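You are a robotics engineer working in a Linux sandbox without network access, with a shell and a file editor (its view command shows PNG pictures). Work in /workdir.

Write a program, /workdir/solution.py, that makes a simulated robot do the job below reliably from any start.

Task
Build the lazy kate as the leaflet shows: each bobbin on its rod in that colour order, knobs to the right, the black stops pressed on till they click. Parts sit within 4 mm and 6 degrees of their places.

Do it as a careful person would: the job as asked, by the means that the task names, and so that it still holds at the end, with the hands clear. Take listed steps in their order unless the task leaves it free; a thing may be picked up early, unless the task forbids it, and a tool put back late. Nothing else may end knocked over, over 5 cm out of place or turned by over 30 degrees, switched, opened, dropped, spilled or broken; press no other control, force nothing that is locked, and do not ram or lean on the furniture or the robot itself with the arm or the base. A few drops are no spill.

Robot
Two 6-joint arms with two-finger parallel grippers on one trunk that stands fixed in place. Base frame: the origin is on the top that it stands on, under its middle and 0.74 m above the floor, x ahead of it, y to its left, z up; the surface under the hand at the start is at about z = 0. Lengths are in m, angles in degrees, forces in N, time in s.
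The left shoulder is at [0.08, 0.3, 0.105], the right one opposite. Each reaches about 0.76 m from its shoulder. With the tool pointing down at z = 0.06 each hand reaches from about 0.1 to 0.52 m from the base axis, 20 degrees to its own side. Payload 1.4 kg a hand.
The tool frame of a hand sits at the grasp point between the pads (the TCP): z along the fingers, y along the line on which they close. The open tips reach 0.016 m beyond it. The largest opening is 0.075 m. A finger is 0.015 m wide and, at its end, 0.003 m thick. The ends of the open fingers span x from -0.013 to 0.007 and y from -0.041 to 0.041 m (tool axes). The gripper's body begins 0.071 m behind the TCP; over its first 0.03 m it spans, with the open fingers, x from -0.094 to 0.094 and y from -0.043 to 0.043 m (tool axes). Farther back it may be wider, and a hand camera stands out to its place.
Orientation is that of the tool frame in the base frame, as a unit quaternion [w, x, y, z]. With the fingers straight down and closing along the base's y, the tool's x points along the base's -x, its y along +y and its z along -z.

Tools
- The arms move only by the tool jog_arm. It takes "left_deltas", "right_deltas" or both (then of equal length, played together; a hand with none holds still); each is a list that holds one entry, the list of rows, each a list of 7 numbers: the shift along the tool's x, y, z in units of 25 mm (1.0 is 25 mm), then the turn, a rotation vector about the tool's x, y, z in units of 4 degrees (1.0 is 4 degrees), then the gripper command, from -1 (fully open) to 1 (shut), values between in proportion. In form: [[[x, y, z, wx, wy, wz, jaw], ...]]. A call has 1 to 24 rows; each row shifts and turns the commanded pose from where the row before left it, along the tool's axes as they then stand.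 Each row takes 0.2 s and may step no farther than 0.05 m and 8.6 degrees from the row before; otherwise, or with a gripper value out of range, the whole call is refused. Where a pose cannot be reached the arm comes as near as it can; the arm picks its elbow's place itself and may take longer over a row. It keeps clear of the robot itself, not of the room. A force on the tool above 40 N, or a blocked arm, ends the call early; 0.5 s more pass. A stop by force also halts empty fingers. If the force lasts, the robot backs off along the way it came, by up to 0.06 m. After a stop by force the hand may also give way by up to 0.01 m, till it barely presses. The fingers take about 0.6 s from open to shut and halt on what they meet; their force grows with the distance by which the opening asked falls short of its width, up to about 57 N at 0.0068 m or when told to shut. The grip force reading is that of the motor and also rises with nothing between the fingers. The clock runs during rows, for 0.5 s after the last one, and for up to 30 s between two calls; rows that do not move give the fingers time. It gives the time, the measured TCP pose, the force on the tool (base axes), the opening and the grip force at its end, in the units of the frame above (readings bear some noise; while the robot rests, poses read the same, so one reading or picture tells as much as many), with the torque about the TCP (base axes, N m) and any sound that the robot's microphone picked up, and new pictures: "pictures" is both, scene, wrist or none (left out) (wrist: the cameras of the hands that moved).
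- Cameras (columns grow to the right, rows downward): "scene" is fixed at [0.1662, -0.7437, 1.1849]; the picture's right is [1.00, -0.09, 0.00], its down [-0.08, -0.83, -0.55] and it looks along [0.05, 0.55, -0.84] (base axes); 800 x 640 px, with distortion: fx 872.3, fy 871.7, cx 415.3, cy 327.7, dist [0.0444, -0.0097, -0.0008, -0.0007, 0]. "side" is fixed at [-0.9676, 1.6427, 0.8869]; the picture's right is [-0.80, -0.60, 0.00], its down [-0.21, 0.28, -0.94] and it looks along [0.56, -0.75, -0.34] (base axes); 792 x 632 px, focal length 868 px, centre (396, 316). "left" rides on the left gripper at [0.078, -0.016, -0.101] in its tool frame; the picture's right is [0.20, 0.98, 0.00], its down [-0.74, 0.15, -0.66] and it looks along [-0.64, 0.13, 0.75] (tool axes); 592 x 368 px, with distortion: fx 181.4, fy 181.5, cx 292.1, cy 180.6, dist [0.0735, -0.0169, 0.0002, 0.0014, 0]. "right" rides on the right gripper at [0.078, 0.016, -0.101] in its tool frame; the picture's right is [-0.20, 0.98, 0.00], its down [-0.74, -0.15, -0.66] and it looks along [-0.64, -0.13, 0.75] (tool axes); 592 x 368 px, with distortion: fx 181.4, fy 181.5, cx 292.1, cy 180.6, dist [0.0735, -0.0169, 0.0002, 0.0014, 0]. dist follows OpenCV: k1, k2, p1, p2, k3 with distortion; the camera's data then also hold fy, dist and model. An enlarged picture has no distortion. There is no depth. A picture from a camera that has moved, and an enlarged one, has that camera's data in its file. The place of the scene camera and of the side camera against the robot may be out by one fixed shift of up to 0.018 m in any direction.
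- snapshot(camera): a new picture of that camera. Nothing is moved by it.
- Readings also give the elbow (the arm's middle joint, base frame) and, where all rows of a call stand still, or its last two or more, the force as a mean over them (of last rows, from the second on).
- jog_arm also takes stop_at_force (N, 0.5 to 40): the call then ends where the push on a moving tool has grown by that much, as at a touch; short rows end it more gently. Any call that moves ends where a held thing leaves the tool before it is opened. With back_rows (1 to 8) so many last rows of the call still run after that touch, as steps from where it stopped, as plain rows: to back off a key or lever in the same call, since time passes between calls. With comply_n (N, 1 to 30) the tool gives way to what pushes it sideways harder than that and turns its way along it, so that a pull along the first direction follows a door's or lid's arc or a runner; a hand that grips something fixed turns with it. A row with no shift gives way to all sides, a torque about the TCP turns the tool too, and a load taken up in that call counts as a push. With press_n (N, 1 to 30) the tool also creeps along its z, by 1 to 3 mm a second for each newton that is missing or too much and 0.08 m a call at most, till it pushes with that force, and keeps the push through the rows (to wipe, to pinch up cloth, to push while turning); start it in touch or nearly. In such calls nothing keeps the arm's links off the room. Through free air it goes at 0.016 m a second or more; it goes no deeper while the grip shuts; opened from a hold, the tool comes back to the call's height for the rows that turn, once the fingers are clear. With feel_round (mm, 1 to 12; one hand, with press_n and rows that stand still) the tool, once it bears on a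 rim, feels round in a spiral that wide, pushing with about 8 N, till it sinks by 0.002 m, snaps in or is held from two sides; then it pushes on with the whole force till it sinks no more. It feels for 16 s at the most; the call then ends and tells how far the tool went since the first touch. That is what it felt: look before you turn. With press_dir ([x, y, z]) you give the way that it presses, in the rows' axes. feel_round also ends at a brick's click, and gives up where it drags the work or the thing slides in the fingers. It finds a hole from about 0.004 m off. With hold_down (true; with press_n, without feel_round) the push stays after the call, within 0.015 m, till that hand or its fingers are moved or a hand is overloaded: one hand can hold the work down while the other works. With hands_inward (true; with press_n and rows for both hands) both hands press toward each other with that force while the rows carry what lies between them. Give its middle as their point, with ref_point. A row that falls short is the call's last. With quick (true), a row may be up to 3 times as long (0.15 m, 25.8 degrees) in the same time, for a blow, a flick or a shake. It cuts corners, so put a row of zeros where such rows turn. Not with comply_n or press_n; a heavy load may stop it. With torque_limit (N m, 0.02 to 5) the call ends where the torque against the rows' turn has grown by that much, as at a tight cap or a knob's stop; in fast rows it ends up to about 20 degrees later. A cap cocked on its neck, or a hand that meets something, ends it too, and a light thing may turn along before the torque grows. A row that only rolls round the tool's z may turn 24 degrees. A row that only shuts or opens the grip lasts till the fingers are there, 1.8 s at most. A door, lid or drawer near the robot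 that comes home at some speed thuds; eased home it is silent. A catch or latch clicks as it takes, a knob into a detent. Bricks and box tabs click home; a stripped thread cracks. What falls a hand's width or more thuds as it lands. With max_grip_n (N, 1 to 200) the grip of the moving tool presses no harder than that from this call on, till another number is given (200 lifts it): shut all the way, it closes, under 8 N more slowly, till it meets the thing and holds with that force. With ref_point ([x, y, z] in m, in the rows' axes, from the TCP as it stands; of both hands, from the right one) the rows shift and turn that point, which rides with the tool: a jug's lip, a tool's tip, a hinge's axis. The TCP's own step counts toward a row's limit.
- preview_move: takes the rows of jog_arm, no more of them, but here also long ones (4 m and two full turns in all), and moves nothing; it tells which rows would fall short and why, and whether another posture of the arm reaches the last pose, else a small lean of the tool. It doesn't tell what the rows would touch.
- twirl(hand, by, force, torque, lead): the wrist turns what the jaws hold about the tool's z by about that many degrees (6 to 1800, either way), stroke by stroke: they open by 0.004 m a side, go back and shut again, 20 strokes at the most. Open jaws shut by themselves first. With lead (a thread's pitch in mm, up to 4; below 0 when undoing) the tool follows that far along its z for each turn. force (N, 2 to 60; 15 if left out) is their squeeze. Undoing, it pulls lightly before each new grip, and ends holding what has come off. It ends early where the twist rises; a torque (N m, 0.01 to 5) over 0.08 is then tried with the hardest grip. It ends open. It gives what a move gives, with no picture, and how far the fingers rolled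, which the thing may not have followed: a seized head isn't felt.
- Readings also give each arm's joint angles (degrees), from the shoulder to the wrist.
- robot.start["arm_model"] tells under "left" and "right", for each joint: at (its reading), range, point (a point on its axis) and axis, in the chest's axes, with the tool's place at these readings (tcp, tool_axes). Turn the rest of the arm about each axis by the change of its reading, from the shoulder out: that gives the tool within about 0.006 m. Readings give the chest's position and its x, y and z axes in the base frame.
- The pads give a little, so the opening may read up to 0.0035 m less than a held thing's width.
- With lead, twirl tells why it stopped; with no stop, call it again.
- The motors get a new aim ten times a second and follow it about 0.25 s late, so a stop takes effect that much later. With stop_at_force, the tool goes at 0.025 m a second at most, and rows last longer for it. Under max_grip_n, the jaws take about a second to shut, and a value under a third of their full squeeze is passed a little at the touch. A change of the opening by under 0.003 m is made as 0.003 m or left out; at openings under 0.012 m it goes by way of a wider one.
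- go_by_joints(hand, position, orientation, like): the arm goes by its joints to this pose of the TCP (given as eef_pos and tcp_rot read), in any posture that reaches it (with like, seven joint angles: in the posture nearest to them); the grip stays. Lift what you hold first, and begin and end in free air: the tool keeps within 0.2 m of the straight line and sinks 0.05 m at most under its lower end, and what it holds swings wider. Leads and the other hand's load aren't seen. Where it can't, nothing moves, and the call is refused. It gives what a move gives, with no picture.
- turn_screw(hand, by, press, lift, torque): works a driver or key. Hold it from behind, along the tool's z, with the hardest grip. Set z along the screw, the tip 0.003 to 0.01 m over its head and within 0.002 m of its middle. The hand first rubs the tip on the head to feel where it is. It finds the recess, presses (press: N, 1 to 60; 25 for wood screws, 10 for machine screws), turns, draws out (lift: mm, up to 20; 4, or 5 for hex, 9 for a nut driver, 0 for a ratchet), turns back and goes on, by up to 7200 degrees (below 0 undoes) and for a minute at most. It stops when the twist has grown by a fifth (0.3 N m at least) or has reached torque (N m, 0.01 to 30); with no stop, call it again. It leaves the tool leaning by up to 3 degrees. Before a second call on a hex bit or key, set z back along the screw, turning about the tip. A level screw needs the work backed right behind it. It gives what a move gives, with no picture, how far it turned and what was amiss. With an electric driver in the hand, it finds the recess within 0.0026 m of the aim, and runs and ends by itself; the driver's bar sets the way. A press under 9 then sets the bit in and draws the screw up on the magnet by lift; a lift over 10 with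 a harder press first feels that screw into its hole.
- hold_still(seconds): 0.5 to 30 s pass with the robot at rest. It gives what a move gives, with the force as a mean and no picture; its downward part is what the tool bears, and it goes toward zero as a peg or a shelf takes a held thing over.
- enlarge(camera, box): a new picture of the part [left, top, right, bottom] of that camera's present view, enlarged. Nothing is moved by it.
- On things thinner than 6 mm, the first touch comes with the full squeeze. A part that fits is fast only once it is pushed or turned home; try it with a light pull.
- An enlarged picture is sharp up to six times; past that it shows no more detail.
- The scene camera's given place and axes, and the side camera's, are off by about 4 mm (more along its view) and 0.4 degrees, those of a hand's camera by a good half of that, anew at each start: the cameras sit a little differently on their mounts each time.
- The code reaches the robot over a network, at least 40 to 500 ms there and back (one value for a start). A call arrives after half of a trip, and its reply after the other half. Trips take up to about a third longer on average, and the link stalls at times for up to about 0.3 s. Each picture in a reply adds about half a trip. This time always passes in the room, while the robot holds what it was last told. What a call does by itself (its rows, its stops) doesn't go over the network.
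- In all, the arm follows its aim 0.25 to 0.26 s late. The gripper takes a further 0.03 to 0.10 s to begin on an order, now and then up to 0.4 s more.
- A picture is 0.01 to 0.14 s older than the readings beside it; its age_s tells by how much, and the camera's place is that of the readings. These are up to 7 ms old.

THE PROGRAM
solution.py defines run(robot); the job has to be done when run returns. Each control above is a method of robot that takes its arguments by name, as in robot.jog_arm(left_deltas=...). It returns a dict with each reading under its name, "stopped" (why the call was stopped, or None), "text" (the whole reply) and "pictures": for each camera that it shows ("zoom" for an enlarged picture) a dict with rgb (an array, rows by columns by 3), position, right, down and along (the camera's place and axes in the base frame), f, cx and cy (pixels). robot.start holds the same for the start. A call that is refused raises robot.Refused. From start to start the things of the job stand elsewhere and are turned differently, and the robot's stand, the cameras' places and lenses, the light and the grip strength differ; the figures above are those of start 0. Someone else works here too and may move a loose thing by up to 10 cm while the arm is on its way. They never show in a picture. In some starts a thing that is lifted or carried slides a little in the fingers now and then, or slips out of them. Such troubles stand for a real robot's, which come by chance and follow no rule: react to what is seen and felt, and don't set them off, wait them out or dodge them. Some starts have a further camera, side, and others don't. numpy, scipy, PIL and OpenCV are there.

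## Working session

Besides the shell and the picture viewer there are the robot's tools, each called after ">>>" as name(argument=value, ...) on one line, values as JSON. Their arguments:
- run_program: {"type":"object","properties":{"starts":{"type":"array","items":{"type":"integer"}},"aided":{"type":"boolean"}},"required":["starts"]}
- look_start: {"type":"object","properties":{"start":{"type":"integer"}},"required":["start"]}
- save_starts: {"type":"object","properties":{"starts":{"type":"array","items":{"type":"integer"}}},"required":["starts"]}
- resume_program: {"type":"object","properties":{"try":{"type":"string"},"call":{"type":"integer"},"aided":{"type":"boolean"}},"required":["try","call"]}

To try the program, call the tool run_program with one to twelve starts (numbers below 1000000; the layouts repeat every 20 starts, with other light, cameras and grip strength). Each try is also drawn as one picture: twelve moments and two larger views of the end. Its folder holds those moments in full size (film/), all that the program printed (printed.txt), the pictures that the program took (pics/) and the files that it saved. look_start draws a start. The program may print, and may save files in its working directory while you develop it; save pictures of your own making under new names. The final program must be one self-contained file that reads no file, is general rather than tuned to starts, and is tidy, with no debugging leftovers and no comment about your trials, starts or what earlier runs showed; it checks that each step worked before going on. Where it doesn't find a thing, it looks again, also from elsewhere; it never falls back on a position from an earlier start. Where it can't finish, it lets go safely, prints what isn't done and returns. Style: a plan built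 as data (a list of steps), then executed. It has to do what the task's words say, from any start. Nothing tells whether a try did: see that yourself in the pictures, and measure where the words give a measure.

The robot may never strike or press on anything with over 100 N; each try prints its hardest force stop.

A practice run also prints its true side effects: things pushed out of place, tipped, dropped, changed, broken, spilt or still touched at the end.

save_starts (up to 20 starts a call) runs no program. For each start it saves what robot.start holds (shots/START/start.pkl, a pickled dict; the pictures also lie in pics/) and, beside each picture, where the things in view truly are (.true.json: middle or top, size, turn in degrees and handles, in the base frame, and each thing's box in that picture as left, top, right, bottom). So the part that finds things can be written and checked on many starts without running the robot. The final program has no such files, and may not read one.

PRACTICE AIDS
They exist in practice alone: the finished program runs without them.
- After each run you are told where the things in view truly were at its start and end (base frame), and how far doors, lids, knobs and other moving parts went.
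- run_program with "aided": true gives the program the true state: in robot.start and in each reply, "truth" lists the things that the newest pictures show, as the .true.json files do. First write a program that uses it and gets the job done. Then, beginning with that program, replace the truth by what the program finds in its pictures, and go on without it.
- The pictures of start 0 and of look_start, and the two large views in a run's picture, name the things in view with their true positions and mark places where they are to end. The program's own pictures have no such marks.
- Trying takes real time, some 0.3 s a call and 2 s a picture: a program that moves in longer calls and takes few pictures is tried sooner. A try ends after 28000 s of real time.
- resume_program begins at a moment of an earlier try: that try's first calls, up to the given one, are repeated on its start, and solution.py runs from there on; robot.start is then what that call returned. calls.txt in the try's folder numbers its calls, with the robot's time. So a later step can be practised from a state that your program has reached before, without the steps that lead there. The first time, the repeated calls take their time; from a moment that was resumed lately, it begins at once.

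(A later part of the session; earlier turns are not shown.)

>>> run_program(starts=[2], aided=true)

```text
start 2: the program ran to its end; ended at 5 s after 10 calls; force stops 0; side effects: none; picture: runs/002_start2/film.png
truly, at the start (base frame, m): kate side board middle [0.317, 0.34, 0.039], turned -90.0 degrees; kate side board middle [0.317, 0.4, 0.039], turned -90.0 degrees; red plying bobbin middle [0.411, 0.17, 0.035], turned 0.0 degrees; bobbin rod middle [0.242, -0.308, 0.027], turned -178.0 degrees; yellow plying bobbin middle [0.231, 0.17, 0.035], turned 0.0 degrees; bobbin rod middle [0.317, -0.308, 0.027], turned -178.0 degrees; teal plying bobbin middle [0.321, 0.17, 0.035], turned 0.0 degrees; bobbin rod middle [0.392, -0.308, 0.027], turned -178.0 degrees; yarn guide post middle [0.407, 0.27, 0.054], turned -90.0 degrees; rod stop middle [0.219, 0.27, 0.019], turned 0.0 degrees; rod stop middle [0.274, 0.27, 0.019], turned 0.0 degrees; rod stop middle [0.329, 0.27, 0.019], turned 0.0 degrees; cream napkin middle [0.327, -0.542, 0.022], its own corners [[0.408, -0.472, 0.001], [0.369, -0.593, 0.001], [0.342, -0.657, 0.001], [0.297, -0.487, 0.045]], 24% lying open; yellow t-shirt middle [0.286, 0.58, 0.032], its own corners (two of the hem, then the upper outer ends) [[0.29, 0.501, 0.001], [0.282, 0.573, 0.001], [0.384, 0.629, 0.001], [0.209, 0.525, 0.001]], the middle of its top edge [0.308, 0.664, 0.005], 20% lying open; lazy kate base middle [0.315, 0.005, 0.018], turned -90.0 degrees; lazy kate kit board middle [0.317, 0.005, 0.014], turned -90.0 degrees
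truly, at the end (base frame, m): kate side board middle [0.317, 0.34, 0.039], turned -90.0 degrees; kate side board middle [0.317, 0.4, 0.039], turned -90.0 degrees; red plying bobbin middle [0.411, 0.17, 0.035], turned 0.0 degrees; bobbin rod middle [0.242, -0.308, 0.027], turned -178.0 degrees; yellow plying bobbin middle [0.231, 0.17, 0.035], turned 0.0 degrees; bobbin rod middle [0.317, -0.308, 0.027], turned -178.0 degrees; teal plying bobbin middle [0.321, 0.17, 0.035], turned 0.0 degrees; bobbin rod middle [0.392, -0.308, 0.027], turned -178.0 degrees; yarn guide post middle [0.407, 0.27, 0.054], turned -90.0 degrees; rod stop middle [0.219, 0.27, 0.019], turned 0.0 degrees; rod stop middle [0.274, 0.27, 0.019], turned 0.0 degrees; rod stop middle [0.329, 0.27, 0.019], turned 0.0 degrees; cream napkin middle [0.327, -0.542, 0.022], its own corners [[0.408, -0.472, 0.001], [0.369, -0.593, 0.001], [0.342, -0.657, 0.001], [0.297, -0.487, 0.045]], 24% lying open; yellow t-shirt middle [0.286, 0.58, 0.032], its own corners (two of the hem, then the upper outer ends) [[0.29, 0.501, 0.001], [0.282, 0.573, 0.001], [0.384, 0.629, 0.001], [0.209, 0.525, 0.001]], the middle of its top edge [0.308, 0.664, 0.005], 20% lying open; lazy kate base middle [0.315, 0.005, 0.018], turned -90.0 degrees; lazy kate kit board middle [0.317, 0.005, 0.014], turned -90.0 degrees
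long': array([ 0.4002,  0.4225, -0.8133]), 'f': 2062.6, 'cx': -80.9, 'cy': 723.4, 'age_s': 0.071} (640, 800, 3)
4.72 times; it has an f, cx and cy of its own {'position': array([-0.3064, -0.5505,  1.1394]), 'right': array([ 0.726 , -0.6877,  0.    ]), 'down': array([-0.5593, -0.5904, -0.5819]), 'along': array([ 0.4002,  0.4225, -0.8133]), 'f': 4119.8, 'cx': -210.3, 'cy': 1399.7, 'age_s': 0.06} (640, 800, 3)
4.72 times; it has an f, cx and cy of its own {'position': array([-0.3064, -0.5505,  1.1394]), 'right': array([ 0.726 , -0.6877,  0.    ]), 'down': array([-0.5593, -0.5904, -0.5819]), 'along': array([ 0.4002,  0.4225, -0.8133]), 'f': 4118.8, 'cx': -865.1, 'cy': 1210.1, 'age_s': 0.076} (640, 800, 3)
4.72 times; it has an f, cx and cy of its own {'position': array([-0.3064, -0.5505,  1.1394]), 'right': array([ 0.726 , -0.6877,  0.    ]), 'down': array([-0.5593, -0.5904, -0.5819]), 'along': array([ 0.4002,  0.4225, -0.8133]), 'f': 4113.8, 'cx': -163.4, 'cy': 977.0, 'age_s': 0.045} (640, 800, 3)
4.71 times; it has an f, cx and cy of its own {'position': array([-0.3064, -0.5505,  1.1394]), 'right': array([ 0.726 , -0.6877,  0.    ]), 'down': array([-0.5593, -0.5904, -0.5819]), 'along': array([ 0.4002,  0.4225, -0.8133]), 'f': 4108.8, 'cx': -724.2, 'cy': 741.0, 'age_s': 0.098} (640, 800, 3)
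4.01 times; it has an f, cx and cy of its own {'position': array([-0.3064, -0.5505,  1.1394]), 'right': array([ 0.726 , -0.6877,  0.    ]), 'down': array([-0.5593, -0.5904, -0.5819]), 'along': array([ 0.4002,  0.4225, -0.8133]), 'f': 3499.0, 'cx': 781.0, 'cy': 910.6, 'age_s': 0.047} (640, 800, 3)
4.71 times; it has an f, cx and cy of its own {'position': array([-0.3064, -0.5505,  1.1394]), 'right': array([ 0.726 , -0.6877,  0.    ]), 'down': array([-0.5593, -0.5904, -0.5819]), 'along': array([ 0.4002,  0.4225, -0.8133]), 'f': 4105.8, 'cx': 401.3, 'cy': 788.7, 'age_s': 0.1} (640, 800, 3)
4.00 times; it has an f, cx and cy of its own {'position': array([-0.3064, -0.5505,  1.1394]), 'right': array([ 0.726 , -0.6877,  0.    ]), 'down': array([-0.5593, -0.5904, -0.5819]), 'along': array([ 0.4002,  0.4225, -0.8133]), 'f': 3489.7, 'cx': 221.4, 'cy': 430.5, 'age_s': 0.096} (640, 800, 3)
3.05 times; it has an f, cx and cy of its own {'position': array([-0.3064, -0.5505,  1.1394]), 'right': array([ 0.726 , -0.6877,  0.    ]), 'down': array([-0.5593, -0.5904, -0.5819]), 'along': array([ 0.4002,  0.4225, -0.8133]), 'f': 2664.7, 'cx': -222.6, 'cy': -68.2, 'age_s': 0.065} (640, 800, 3)
```

```bash
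cd /workdir; ls -R runs/002_start2; cat runs/002_start2/calls.txt; head -c 2500 runs/002_start2/printed.txt
```

```text
runs/002_start2:
calls.txt
film
film.png
pics
printed.txt
solution.py

runs/002_start2/film:
00_0s.png
01_0s.png
02_0s.png
03_1s.png
04_1s.png
05_1s.png
06_1s.png
07_1s.png
08_1s.png
09_5s.png
10_5s.png
11_5s.png

runs/002_start2/pics:
000_left.json
000_left.png
000_right.json
000_right.png
000_scene.json
000_scene.png
000_side.json
000_side.png
001_left.json
001_left.png
001_right.json
001_right.png
001_scene.json
001_scene.png
002_zoom.json
002_zoom.png
003_zoom.json
003_zoom.png
004_zoom.json
004_zoom.png
005_zoom.json
005_zoom.png
006_zoom.json
006_zoom.png
007_zoom.json
007_zoom.png
008_zoom.json
008_zoom.png
009_zoom.json
009_zoom.png
010_zoom.json
010_zoom.png
1 1.3 s jog_arm
2 1.9 s enlarge
3 2.2 s enlarge
4 2.6 s enlarge
5 3.0 s enlarge
6 3.3 s enlarge
7 3.6 s enlarge
8 4.0 s enlarge
9 4.3 s enlarge
10 4.7 s enlarge
time: 1.3
left_eef_pos: [0.3609, 0.3336, 0.1666]
left_tcp_rot: [0.0, -0.003, 1.0, -0.002]
left_force: [0.1, 0.0, -0.9]
left_torque: [0.02, -0.06, 0.02]
left_grip_width: 0.0749
left_grasp_force: 0.0
left_joint angles: [-5.7, 17.5, 0.0, 74.8, 87.7, 89.8, -5.3]
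left_elbow: [0.1589, 0.3099, 0.3569]
left hand out of reach, approached as far as the arm can: row 3 (row 3: joint 4 at its end (1 is at the shoulder); short by 0.015 m and 0.0 degrees)
right_eef_pos: [0.3565, -0.3382, 0.1685]
right_tcp_rot: [0.002, 0.006, 1.0, 0.002]
right_force: [4.8, -0.1, 1.8]
right_torque: [-0.01, -0.03, 0.01]
right_grip_width: 0.0749
right_grasp_force: 0.1
right_joint angles: [-6.6, 16.5, 0.0, 75.6, 87.7, 89.8, -5.9]
right_elbow: [0.154, -0.3109, 0.358]
right hand out of reach, approached as far as the arm can: row 3 (row 3: joint 4 at its end (1 is at the shoulder); short by 0.007 m and 0.0 degrees)
left joints allow a turn about the tool's z of: [110.0, -130.0]
right joints allow a turn about the tool's z of: [130.0, -110.0]
chest position: [0.0001, 0.0, 0.1051]
chest axes: [[1.0, 0.0, 0.0], [0.0, 1.0, 0.0], [0.0, 0.0, 1.0]]
2.36 times; it has an f, cx and cy of its own {'position': array([-0.3064, -0.5505,  1.1394]), 'right': array([ 0.726 , -0.6877,  0.    ]), 'down': array([-0.5593, -0.5904, -0.5819]), 'along': array([ 0.4002,  0.4225, -0.8133]), 'f': 2062.6, 'cx': -80.9, 'cy': 723.4, 'age_s': 0.071} (640, 800, 3)
4.72 times; it has an f, cx and cy of its own {'position': array([-0.3064, -0.5505,  1.1394]), 'right': array([ 0.726 , -0.6877,  0.    ]), 'down': array([-0.5593, -0.5904, -0.5819]), 'along': array([ 0.4002,  0.4225, -0.8133]), 'f': 4119.8, 'cx': -210.3, 'cy': 1399.7, 'age_s': 0.06} (640, 800, 3)
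4.72 times; it has an f, cx and cy of its own {'position': array([-0.3064, -0.5505,  1.1394]), 'right': array([ 0.726 , -0.6877,  0.    ]), 'down': array([-0.5593, -0.5904, -0.5819]), 'along': array([ 0.4002,  0.4225, -0.8133]), 'f': 4118.8, 'cx': -865.1, 'cy': 1210.1, 'age_s': 0.076} (640, 800, 3)
4.72 times; it has an f, cx and cy of its own {'position': array([-0.3064, -0.5505,  1.1394]), 'right': array([ 0.726 , -0.6877,  0.    ]), 'down': array([-0.5593, -0.5904, -0.5819]), 'along': array([ 0.4002,  0.4225, -0.8133]), 'f': 4113.8, 'cx': -163.4, 'cy': 977.0, 'age_s': 0.045} (640, 800, 3)
4.71 times; it has an f, cx and cy of its own {'position': array([-0.3064, -0.5505,  1.1394]), 'right': array([ 0.726 , -0.6877,  0.    ]), 'down': array([-0.5593, -0.5904, -0.5819]),
```

View /workdir/runs/002_start2/pics/002_zoom.png

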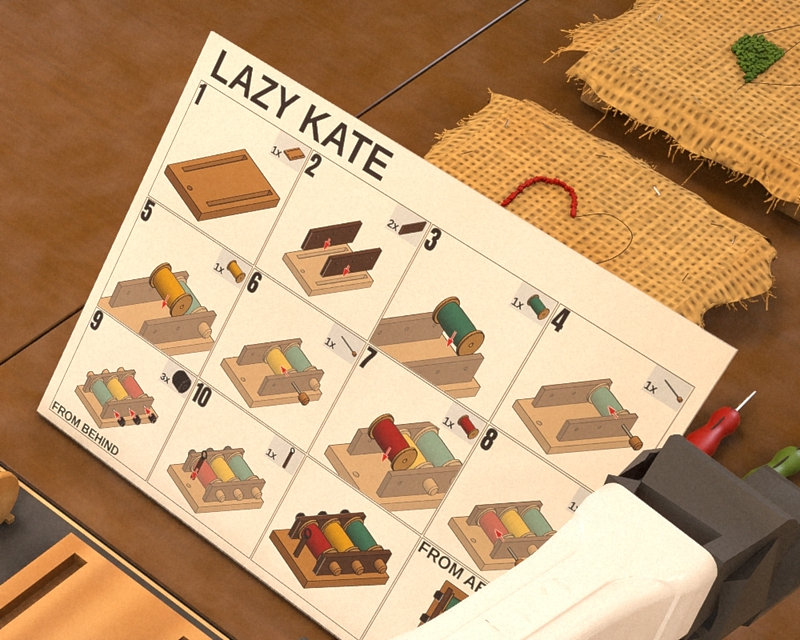

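View /workdir/runs/002_start2/pics/005_zoom.png

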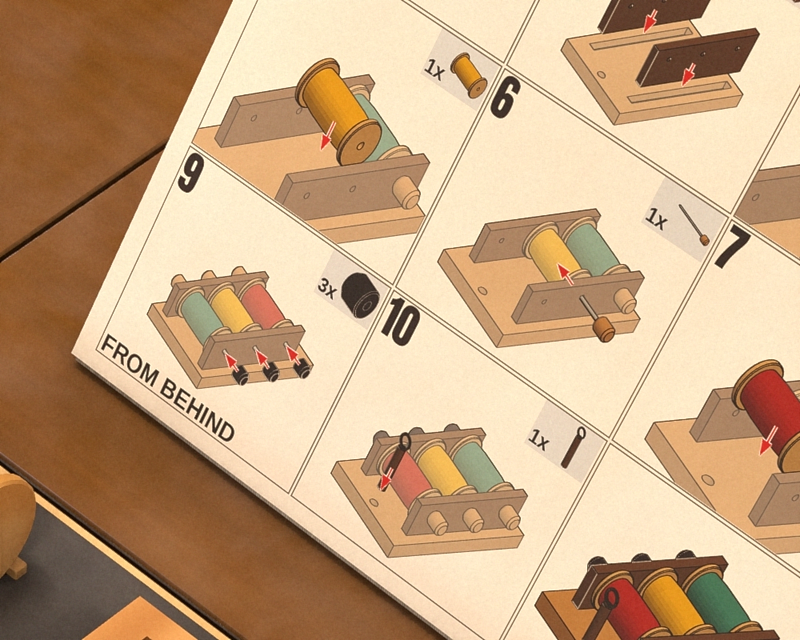

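View /workdir/runs/002_start2/pics/007_zoom.png

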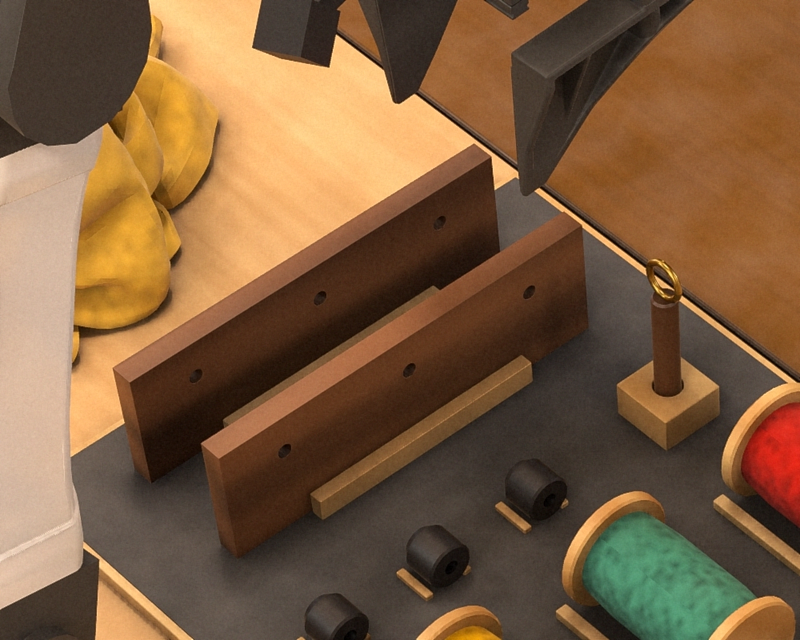

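View /workdir/runs/002_start2/film.png

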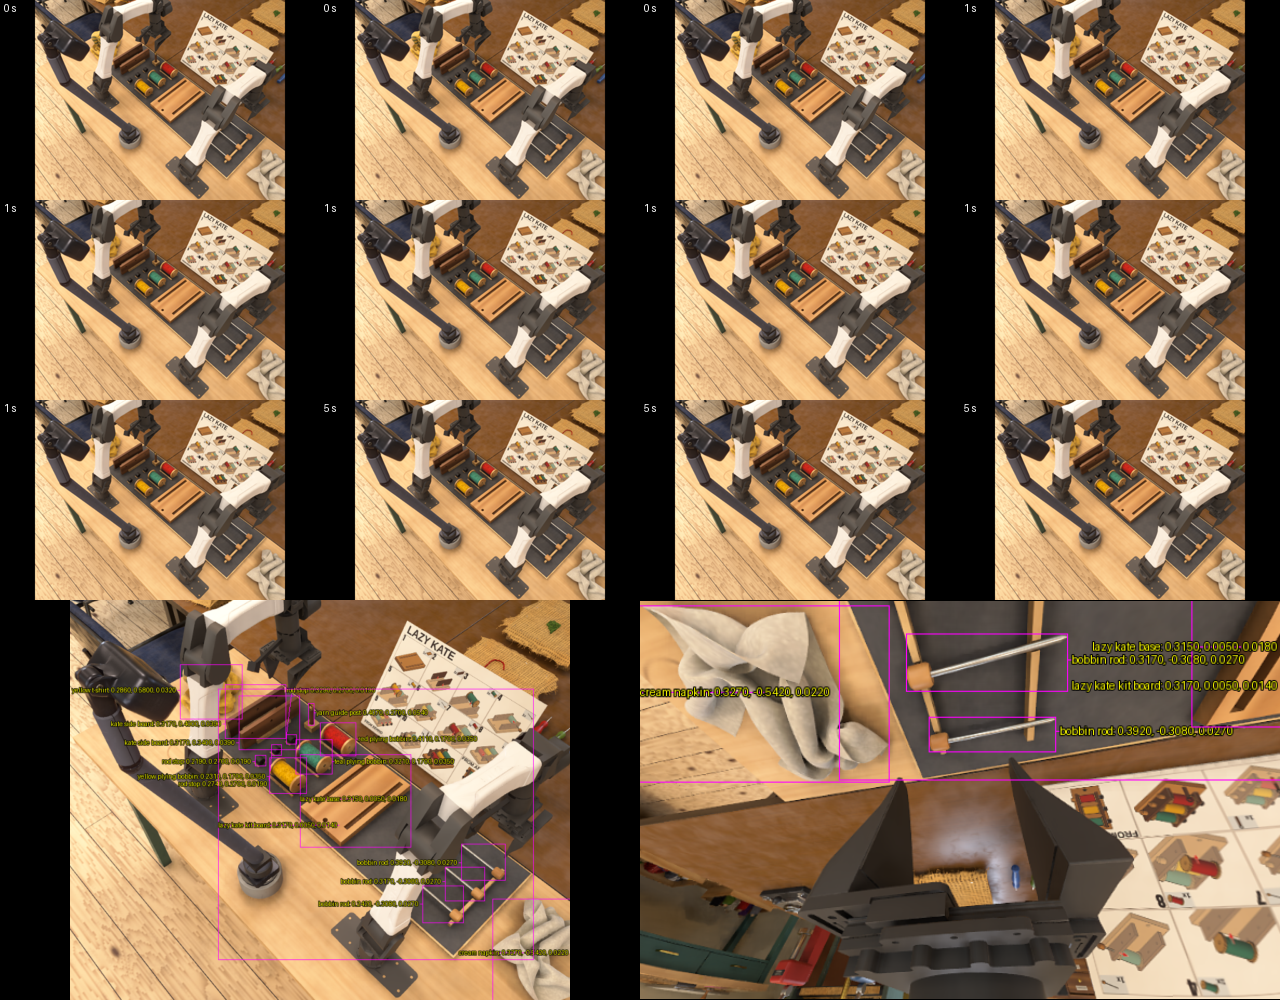

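View /workdir/runs/002_start2/pics/006_zoom.png

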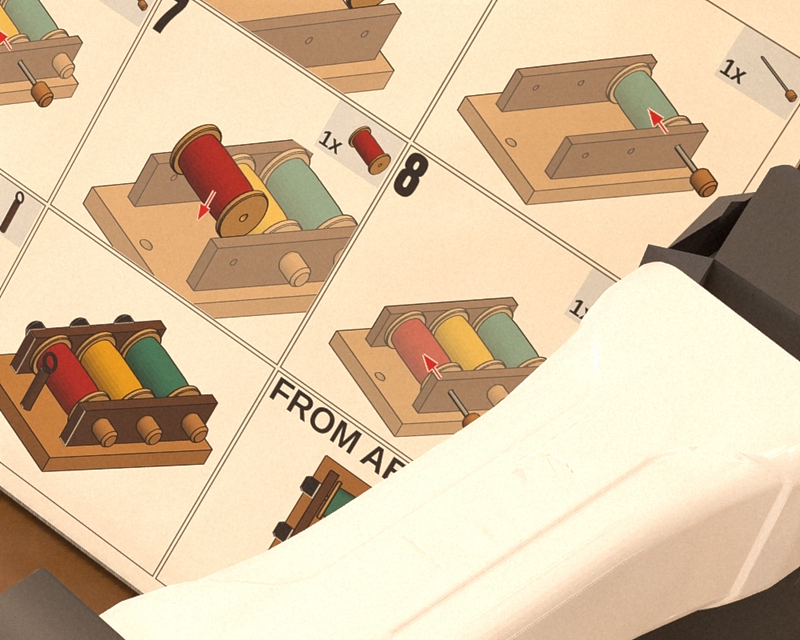

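View /workdir/runs/002_start2/pics/008_zoom.png

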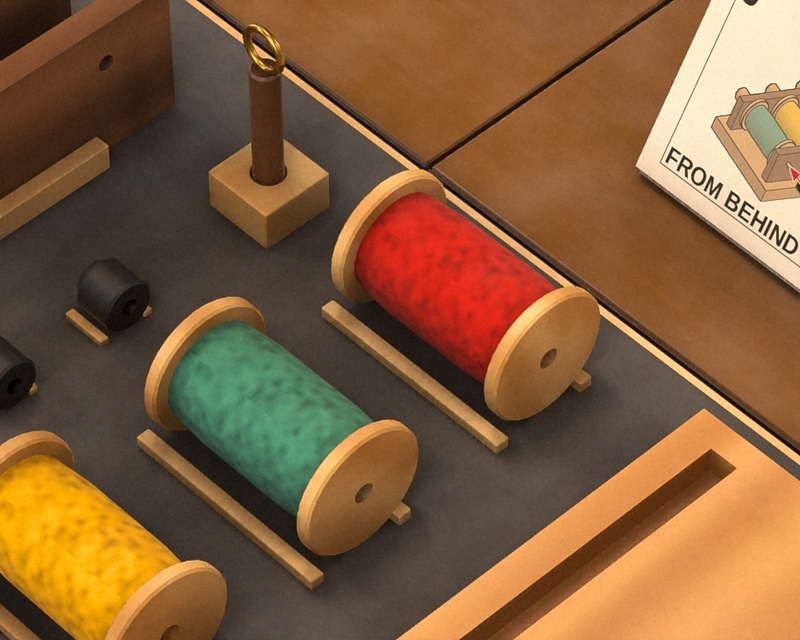

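View /workdir/runs/002_start2/pics/009_zoom.png

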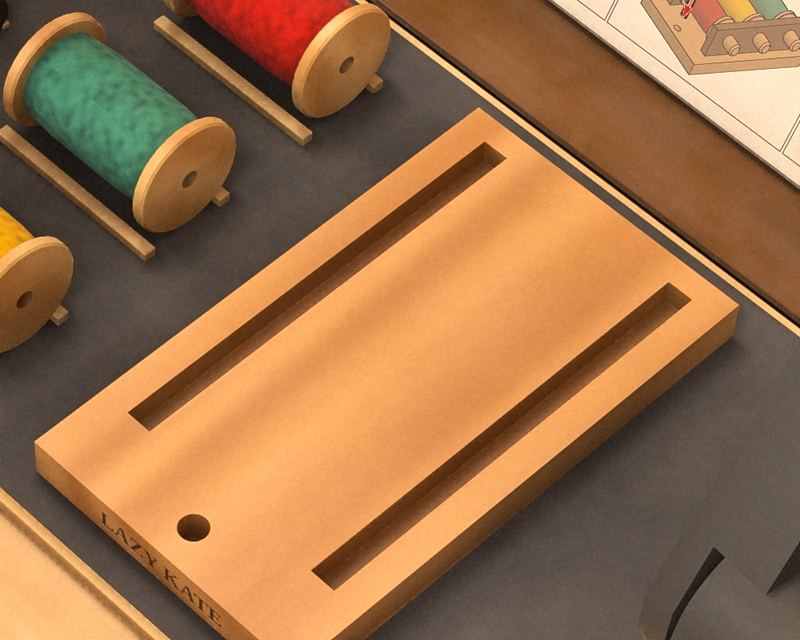

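View /workdir/runs/002_start2/pics/010_zoom.png

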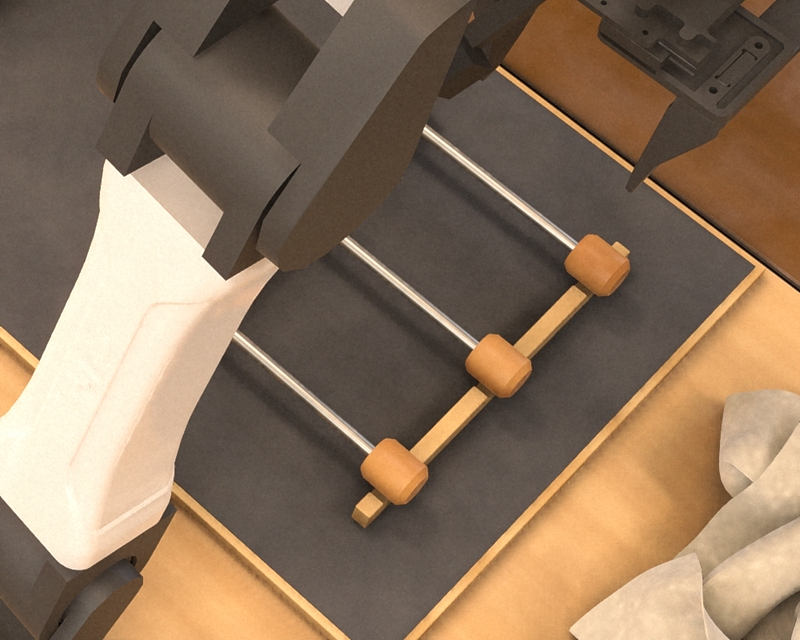

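```bash
cd /workdir; cat > common.py <<'EOF'
import numpy as np, cv2, json, pickle
def project(cam,P):
    P=np.atleast_2d(np.asarray(P,float))-np.asarray(cam['position'])
    x=P@np.asarray(cam['right']);y=P@np.asarray(cam['down']);z=P@np.asarray(cam['along'])
    x=x/z;y=y/z
    if cam.get('dist') is not None:
        k1,k2,p1,p2,k3=cam['dist'];r2=x*x+y*y
        g=1+k1*r2+k2*r2*r2+k3*r2**3
        x,y=x*g+2*p1*x*y+p2*(r2+2*x*x), y*g+p1*(r2+2*y*y)+2*p2*x*y
    return np.stack([cam['f']*x+cam['cx'],cam.get('fy',cam['f'])*y+cam['cy']],1)
def start(i): return pickle.load(open(f'/workdir/shots/{i}/start.pkl','rb'))
def truth(i):
    import glob
    seen={}
    for f in glob.glob(f'/workdir/shots/{i}/pics/*.true.json'):
        for t in json.load(open(f))['things']: seen[(t['name'],tuple(t['centre']))]=t
    return [seen[k] for k in sorted(seen)]
def load(path):
    c=json.load(open(path+'.json'))
    c={k:(np.array(v) if isinstance(v,list) else v) for k,v in c.items()}
    c['rgb']=cv2.imread(path+'.png')[:,:,::-1].copy()
    return c
def save(path,rgb): cv2.imwrite(path,np.ascontiguousarray(rgb[:,:,::-1]))
EOF
python3 -c "
from common import *
ims=[]
for i in range(20):
    s=start(i);T=truth(i)
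    b=[t for t in T if t['name']=='lazy kate base'][0]['centre']
    c=s['pictures']['scene']
    xs=np.arange(0.62,-0.02,-0.002)+b[0]-0.315+0.15; ys=np.arange(0.5,-0.5,-0.0025)+b[1]
    X,Y=np.meshgrid(xs,ys,indexing='ij')
    uv=project(c,np.stack([X.ravel(),Y.ravel(),np.full(X.size,0.028)],1)).astype(np.float32).reshape(*X.shape,2)
    im=cv2.remap(c['rgb'],uv[...,0],uv[...,1],cv2.INTER_LINEAR)
    cv2.putText(im,str(i),(5,20),0,0.7,(255,255,255),2)
    ims.append(im)
    print(i,b,np.round(c['position'],2), np.round(s['pictures']['side']['position'],2),[ (t['name'],np.round(np.array(t['centre'])-b,3).tolist()) for t in T if 'kate' not in t['name'] and 'bobbin' not in t['name'] and 'stop' not in t['name'] and 'post' not in t['name']],[ (np.round(np.array(t['centre'])-b,3).tolist(),t['yaw']) for t in T if 'leaf' in t['name']])
save('view/all_top.png',np.vstack([np.hstack(ims[k*4:k*4+4]) for k in range(5)]))
"
```

```text
0 [0.315, 0.005, 0.018] [ 0.17 -0.74  1.18] [-0.97  1.64  0.89] [('cream napkin', [0.012, -0.547, 0.004]), ('yellow t-shirt', [-0.029, 0.575, 0.014])] [([0.29, -0.074, 0.115], -84.0)]
1 [0.265, -0.045, 0.018] [ 0.83 -0.4   0.72] [-0.05 -0.13  1.06] [('yellow t-shirt', [-0.029, 0.575, 0.014])] [([0.296, -0.059, 0.115], -84.0)]
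2 [0.315, 0.005, 0.018] [-0.31 -0.55  1.14] [-0.39  1.04  0.43] [('cream napkin', [0.012, -0.547, 0.004]), ('yellow t-shirt', [-0.029, 0.575, 0.014])] []
3 [0.265, -0.045, 0.018] [-0.35 -0.53  1.19] [-0.48 -0.94  0.69] [('yellow t-shirt', [-0.029, 0.575, 0.014])] [([0.28, 0.002, 0.115], -94.0)]
4 [0.315, 0.005, 0.018] [-0.26 -0.68  1.09] [-0.28 -0.68  0.36] [('cream napkin', [0.012, -0.547, 0.004]), ('yellow t-shirt', [-0.029, 0.575, 0.014])] []
5 [0.315, 0.005, 0.018] [-0.11 -0.49  0.85] [-0.54  0.91  0.53] [('cream napkin', [0.012, -0.547, 0.004]), ('yellow t-shirt', [-0.029, 0.575, 0.014])] []
6 [0.265, -0.045, 0.018] [-0.24 -0.89  0.99] [-0.94 -1.08  0.77] [('yellow t-shirt', [-0.029, 0.575, 0.014])] [([0.27, -0.089, 0.115], -92.0)]
7 [0.315, 0.005, 0.018] [-0.21 -0.66  1.13] [-0.53  1.41  0.53] [('cream napkin', [0.012, -0.547, 0.004]), ('yellow t-shirt', [-0.029, 0.575, 0.014])] [([0.28, -0.076, 0.115], -91.0)]
8 [0.315, 0.005, 0.018] [-0.32 -0.83  0.92] [-0.54  0.95  0.44] [('cream napkin', [0.012, -0.547, 0.004]), ('yellow t-shirt', [-0.029, 0.575, 0.014])] []
9 [0.315, 0.105, 0.018] [-0.31 -0.3   0.71] [-0.08  0.87  0.46] [('cream napkin', [0.012, -0.547, 0.004])] [([0.3, -0.04, 0.115], -101.0)]
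10 [0.315, -0.045, 0.018] [-0.3  -0.56  1.18] [-0.51  1.39  0.49] [('yellow t-shirt', [-0.029, 0.575, 0.014])] [([0.27, -0.026, 0.115], -91.0)]
11 [0.315, 0.005, 0.018] [-0.05 -0.42  0.89] [-0.57 -0.83  0.54] [('cream napkin', [0.012, -0.547, 0.004]), ('yellow t-shirt', [-0.029, 0.575, 0.014])] []
12 [0.315, 0.005, 0.018] [-0.21 -0.73  1.08] [-0.74 -1.15  0.8 ] [('cream napkin', [0.012, -0.547, 0.004]), ('yellow t-shirt', [-0.029, 0.575, 0.014])] [([0.267, -0.041, 0.115], -88.0)]
13 [0.315, 0.055, 0.018] [-0.   -0.51  0.83] [-0.37 -0.97  0.51] [('cream napkin', [0.012, -0.547, 0.004])] [([0.272, -0.003, 0.115], -93.0)]
14 [0.315, -0.095, 0.018] [ 1.22 -0.18  0.92] [-0.41  1.4   0.45] [('yellow t-shirt', [-0.029, 0.575, 0.014])] [([0.266, -0.041, 0.115], -89.0)]
15 [0.315, 0.055, 0.018] [ 0.01 -0.66  1.18] [-0.26 -0.66  0.35] [('cream napkin', [0.012, -0.547, 0.004])] [([0.3, 0.007, 0.115], -85.0)]
16 [0.315, 0.005, 0.018] [ 0.72 -0.51  1.2 ] [-0.06 -0.12  1.02] [('cream napkin', [0.012, -0.547, 0.004]), ('yellow t-shirt', [-0.029, 0.575, 0.014])] [([0.279, -0.066, 0.115], -86.0)]
17 [0.315, 0.005, 0.018] [-0.21 -0.54  0.74] [-0.11  0.79  0.47] [('cream napkin', [0.012, -0.547, 0.004]), ('yellow t-shirt', [-0.029, 0.575, 0.014])] [([0.286, -0.083, 0.115], -84.0)]
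18 [0.265, -0.045, 0.018] [ 0.92 -0.62  0.99] [-0.5  -0.97  0.63] [('yellow t-shirt', [-0.029, 0.575, 0.014])] [([0.279, -0.011, 0.115], -86.0)]
19 [0.315, 0.055, 0.018] [-0.04 -0.54  0.77] [-0.42  1.04  0.54] [('cream napkin', [0.012, -0.547, 0.004])] [([0.281, -0.086, 0.115], -96.0)]
```

View /workdir/view/all_top.png

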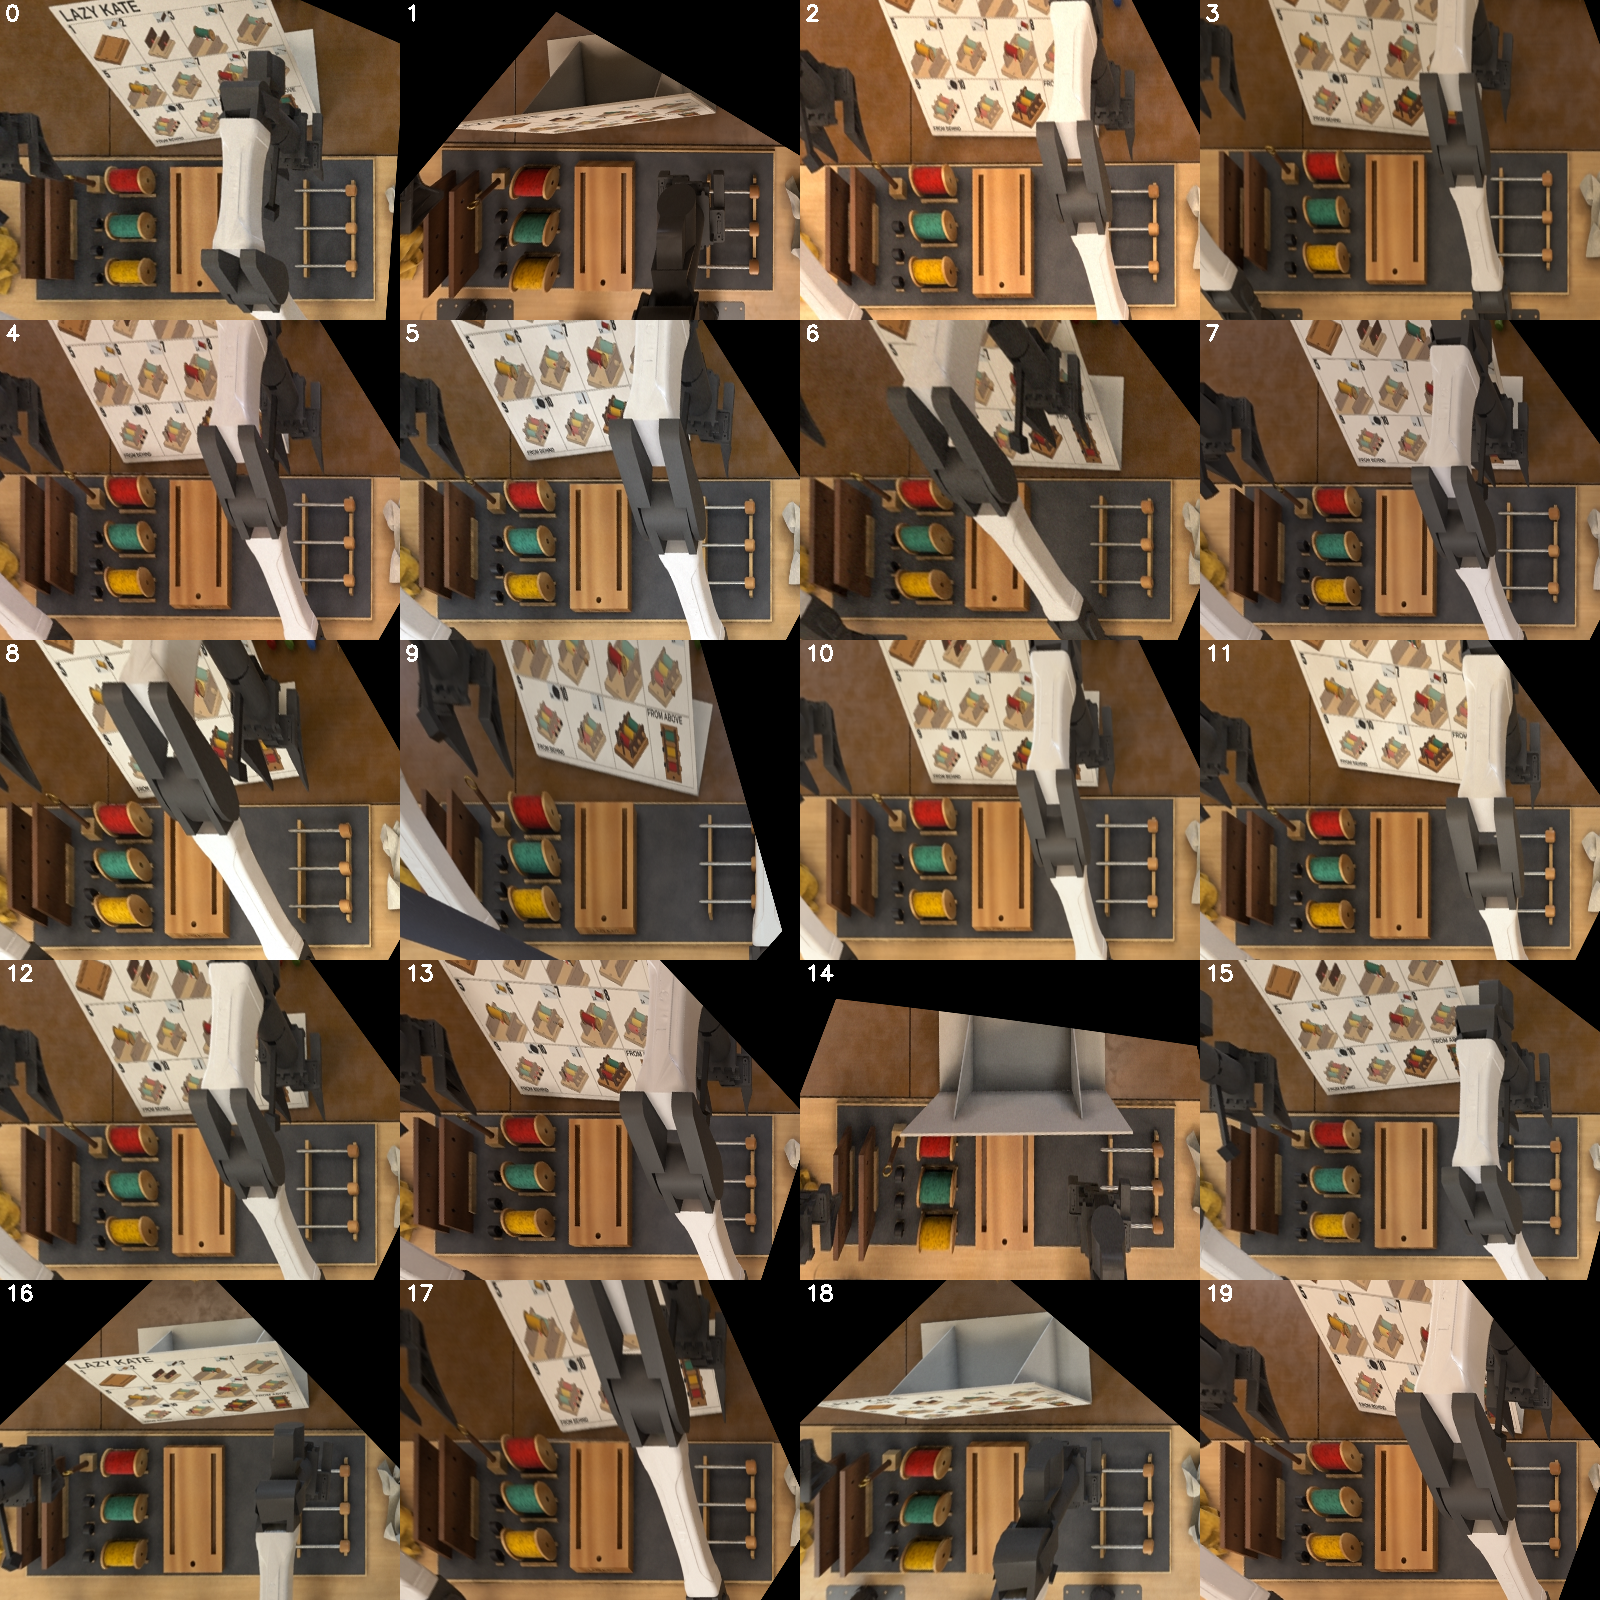

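```bash
cd /workdir; cat > solution.py <<'EOF'
import numpy as np, os, time, sys
from scipy.spatial.transform import Rotation as Rot
def Q(q): return Rot.from_quat([q[1],q[2],q[3],q[0]]).as_matrix()
def run(robot):
    print(os.getcwd(), os.cpu_count(), os.path.exists('/workdir/common.py'), dir(robot))
    t0=time.time()
    def show(tag,r):
        R=Q(r['left_tcp_rot'])
        rv=np.degrees(Rot.from_matrix(R@np.diag([-1,1,-1.])).as_rotvec())
        print(f"{tag:14s} t={r['time']:.1f} rt={time.time()-t0:.1f}", np.round(np.array(r['left_eef_pos'])*1000,1), np.round(rv,2), r['left_force'], r['left_joint angles'], r['stopped'])
    def jog(tag,rows,**k):
        r=robot.jog_arm(left_deltas=[rows],**k); show(tag,r); return r
    show('start',robot.start)
    for i in range(3): r=jog('zero',[[0,0,0,0,0,0,-1]])
    print({k:v for k,v in r.items() if k!='text'})
    jog('away',[[0.5,-0.8,0.0,0,0,0,-1]]*4)
    for i in range(2): jog('zero',[[0,0,0,0,0,0,-1]])
    show('hold',robot.hold_still(seconds=2))
    for ax in range(3):
        for s in (1,-1):
            for i in range(10):
                row=[0,0,0,0,0,0,-1]; row[ax]=s*0.001/0.025
                jog(f'ax{ax} {s}mm',[row])
    for ax in range(3):
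        for s in (1,-1):
            for i in range(3):
                row=[0,0,0,0,0,0,-1]; row[ax]=s*0.005/0.025
                jog(f'ax{ax} {s*5}mm',[row])
    for ax in range(3):
        for s in (1,-1):
            for i in range(4):
                row=[0,0,0,0,0,0,-1]; row[3+ax]=s*1/4
                jog(f'rot{ax} {s}deg',[row])
    r=robot.snapshot(camera='left'); print(time.time()-t0, r['text'], list(r))
    r=robot.enlarge(camera='left',box=[200,100,300,162]); print(time.time()-t0, r['text'], list(r), r['pictures']['zoom']['rgb'].shape)
    r=robot.enlarge(camera='left',box=[0,0,592,368]); print(time.time()-t0, r['text'], list(r), r['pictures']['zoom']['rgb'].shape)
    r=robot.enlarge(camera='left',box=[200,50,350,200]); print(time.time()-t0, r['text'], list(r), r['pictures']['zoom']['rgb'].shape)
    r=robot.enlarge(camera='left',box=[250,0,300,200]); print(time.time()-t0, r['text'], list(r), r['pictures']['zoom']['rgb'].shape)
    r=robot.enlarge(camera='left',box=[250,100,280,120]); print(time.time()-t0, r['text'], list(r), r['pictures']['zoom']['rgb'].shape)
    print(r.get('truth'))
EOF
```

```text
(no output)
```

>>> run_program(starts=[2])

```text
start 2: the program ran to its end; ended at 107 s after 115 calls; force stops 0; side effects: none; picture: runs/003_start2/film.png
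truly, at the start (base frame, m): kate side board middle [0.317, 0.34, 0.039], turned -90.0 degrees; kate side board middle [0.317, 0.4, 0.039], turned -90.0 degrees; red plying bobbin middle [0.411, 0.17, 0.035], turned 0.0 degrees; bobbin rod middle [0.242, -0.308, 0.027], turned -178.0 degrees; yellow plying bobbin middle [0.231, 0.17, 0.035], turned 0.0 degrees; bobbin rod middle [0.317, -0.308, 0.027], turned -178.0 degrees; teal plying bobbin middle [0.321, 0.17, 0.035], turned 0.0 degrees; bobbin rod middle [0.392, -0.308, 0.027], turned -178.0 degrees; yarn guide post middle [0.407, 0.27, 0.054], turned -90.0 degrees; rod stop middle [0.219, 0.27, 0.019], turned 0.0 degrees; rod stop middle [0.274, 0.27, 0.019], turned 0.0 degrees; rod stop middle [0.329, 0.27, 0.019], turned 0.0 degrees; cream napkin middle [0.327, -0.542, 0.022], its own corners [[0.408, -0.472, 0.001], [0.369, -0.593, 0.001], [0.342, -0.657, 0.001], [0.297, -0.487, 0.045]], 24% lying open; yellow t-shirt middle [0.286, 0.58, 0.032], its own corners (two of the hem, then the upper outer ends) [[0.29, 0.501, 0.001], [0.282, 0.573, 0.001], [0.384, 0.629, 0.001], [0.209, 0.525, 0.001]], the middle of its top edge [0.308, 0.664, 0.005], 20% lying open; lazy kate base middle [0.315, 0.005, 0.018], turned -90.0 degrees; lazy kate kit board middle [0.317, 0.005, 0.014], turned -90.0 degrees
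truly, at the end (base frame, m): kate side board middle [0.317, 0.34, 0.039], turned -90.0 degrees; kate side board middle [0.317, 0.4, 0.039], turned -90.0 degrees; red plying bobbin middle [0.411, 0.17, 0.035], turned 0.0 degrees; bobbin rod middle [0.242, -0.308, 0.027], turned -178.0 degrees; yellow plying bobbin middle [0.231, 0.17, 0.035], turned 0.0 degrees; bobbin rod middle [0.317, -0.308, 0.027], turned -178.0 degrees; teal plying bobbin middle [0.321, 0.17, 0.035], turned 0.0 degrees; bobbin rod middle [0.392, -0.308, 0.027], turned -178.0 degrees; yarn guide post middle [0.407, 0.27, 0.054], turned -90.0 degrees; rod stop middle [0.219, 0.27, 0.019], turned 0.0 degrees; rod stop middle [0.274, 0.27, 0.019], turned 0.0 degrees; rod stop middle [0.329, 0.27, 0.019], turned 0.0 degrees; lazy kate base middle [0.315, 0.005, 0.018], turned -90.0 degrees; lazy kate kit board middle [0.317, 0.005, 0.014], turned -90.0 degrees; cream napkin middle [0.327, -0.542, 0.022], its own corners [[0.408, -0.472, 0.001], [0.369, -0.593, 0.001], [0.342, -0.657, 0.001], [0.297, -0.487, 0.045]], 24% lying open; lazy kate leaflet middle [0.616, -0.02, 0.133], turned -91.0 degrees
e
rot1 -1deg     t=94.8 rt=131.3 [347.6 216.8 132.5] [-0.23  3.32  0.  ] [3.7, -1.5, 0.9] [13.6, 18.3, 0.0, 82.2, 82.6, 89.0, 13.6] None
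rot1 -1deg     t=95.8 rt=132.4 [347.8 217.1 133.1] [-0.34  2.29  0.  ] [3.7, -1.1, 0.4] [13.5, 17.4, 0.0, 83.1, 81.6, 89.0, 13.6] None
rot1 -1deg     t=96.7 rt=134.5 [347.8 216.7 132.2] [-0.34  1.72 -0.11] [2.6, 0.2, 1.4] [13.8, 16.9, 0.0, 83.8, 80.8, 89.4, 13.7] None
rot1 -1deg     t=97.7 rt=135.6 [347.7 217.2 133. ] [-0.46  0.57 -0.11] [3.4, -1.2, 0.3] [13.8, 15.8, 0.0, 84.8, 79.8, 89.4, 13.7] None
rot2 1deg      t=98.6 rt=136.6 [348.  217.1 132. ] [-0.34  0.23 -0.46] [-1.4, 1.3, -2.4] [13.9, 15.6, 0.0, 85.3, 79.3, 89.6, 13.4] None
rot2 1deg      t=99.5 rt=137.7 [348.3 216.4 132.6] [-0.34  0.   -1.6 ] [3.9, -0.5, 0.9] [14.2, 15.6, 0.0, 85.1, 79.3, 89.7, 12.6] None
rot2 1deg      t=100.4 rt=138.9 [348.  216.8 132.3] [-0.34  0.11 -2.41] [-0.2, 0.5, -0.5] [14.2, 15.6, 0.0, 85.2, 79.3, 89.6, 11.8] None
rot2 1deg      t=101.4 rt=140.1 [347.4 217.1 131.9] [-0.34  0.23 -3.55] [-2.6, 0.5, -1.7] [14.3, 15.6, 0.0, 85.2, 79.3, 89.6, 10.8] None
rot2 -1deg     t=102.3 rt=142.4 [347.6 217.2 132.4] [-0.34  0.23 -3.21] [-0.5, 0.4, -1.3] [14.2, 15.6, 0.0, 85.1, 79.4, 89.6, 11.1] None
rot2 -1deg     t=103.3 rt=143.6 [347.9 217.5 132.4] [-0.34  0.11 -2.29] [1.4, -1.1, 0.2] [14.1, 15.6, 0.0, 85.2, 79.3, 89.6, 11.8] None
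rot2 -1deg     t=104.2 rt=144.7 [348.1 217.2 132.4] [-0.34  0.23 -1.15] [0.2, -0.2, 0.2] [14.0, 15.6, 0.0, 85.2, 79.3, 89.6, 12.7] None
rot2 -1deg     t=105.1 rt=145.9 [348.3 217.  132.3] [-0.34  0.23 -0.11] [1.0, -0.5, 1.2] [13.8, 15.6, 0.0, 85.2, 79.3, 89.6, 13.8] None
147.3778510093689 taken ['stopped', 'text', 'taken', 'pictures']
148.82486820220947 6.01 times; it has an f, cx and cy of its own ['stopped', 'text', '6.01 times; it has an f, cx and cy of its own', 'pictures'] (373, 592, 3)
150.3226239681244 1.06 times; it has an f, cx and cy of its own ['stopped', 'text', '1.06 times; it has an f, cx and cy of its own', 'pictures'] (373, 592, 3)
151.6536340713501 2.56 times; it has an f, cx and cy of its own ['stopped', 'text', '2.56 times; it has an f, cx and cy of its own', 'pictures'] (373, 592, 3)
152.9874885082245 1.95 times; it has an f, cx and cy of its own ['stopped', 'text', '1.95 times; it has an f, cx and cy of its own', 'pictures'] (373, 592, 3)
154.73492431640625 16.63 times; it has an f, cx and cy of its own ['stopped', 'text', '16.63 times; it has an f, cx and cy of its own', 'pictures'] (373, 592, 3)
None
```

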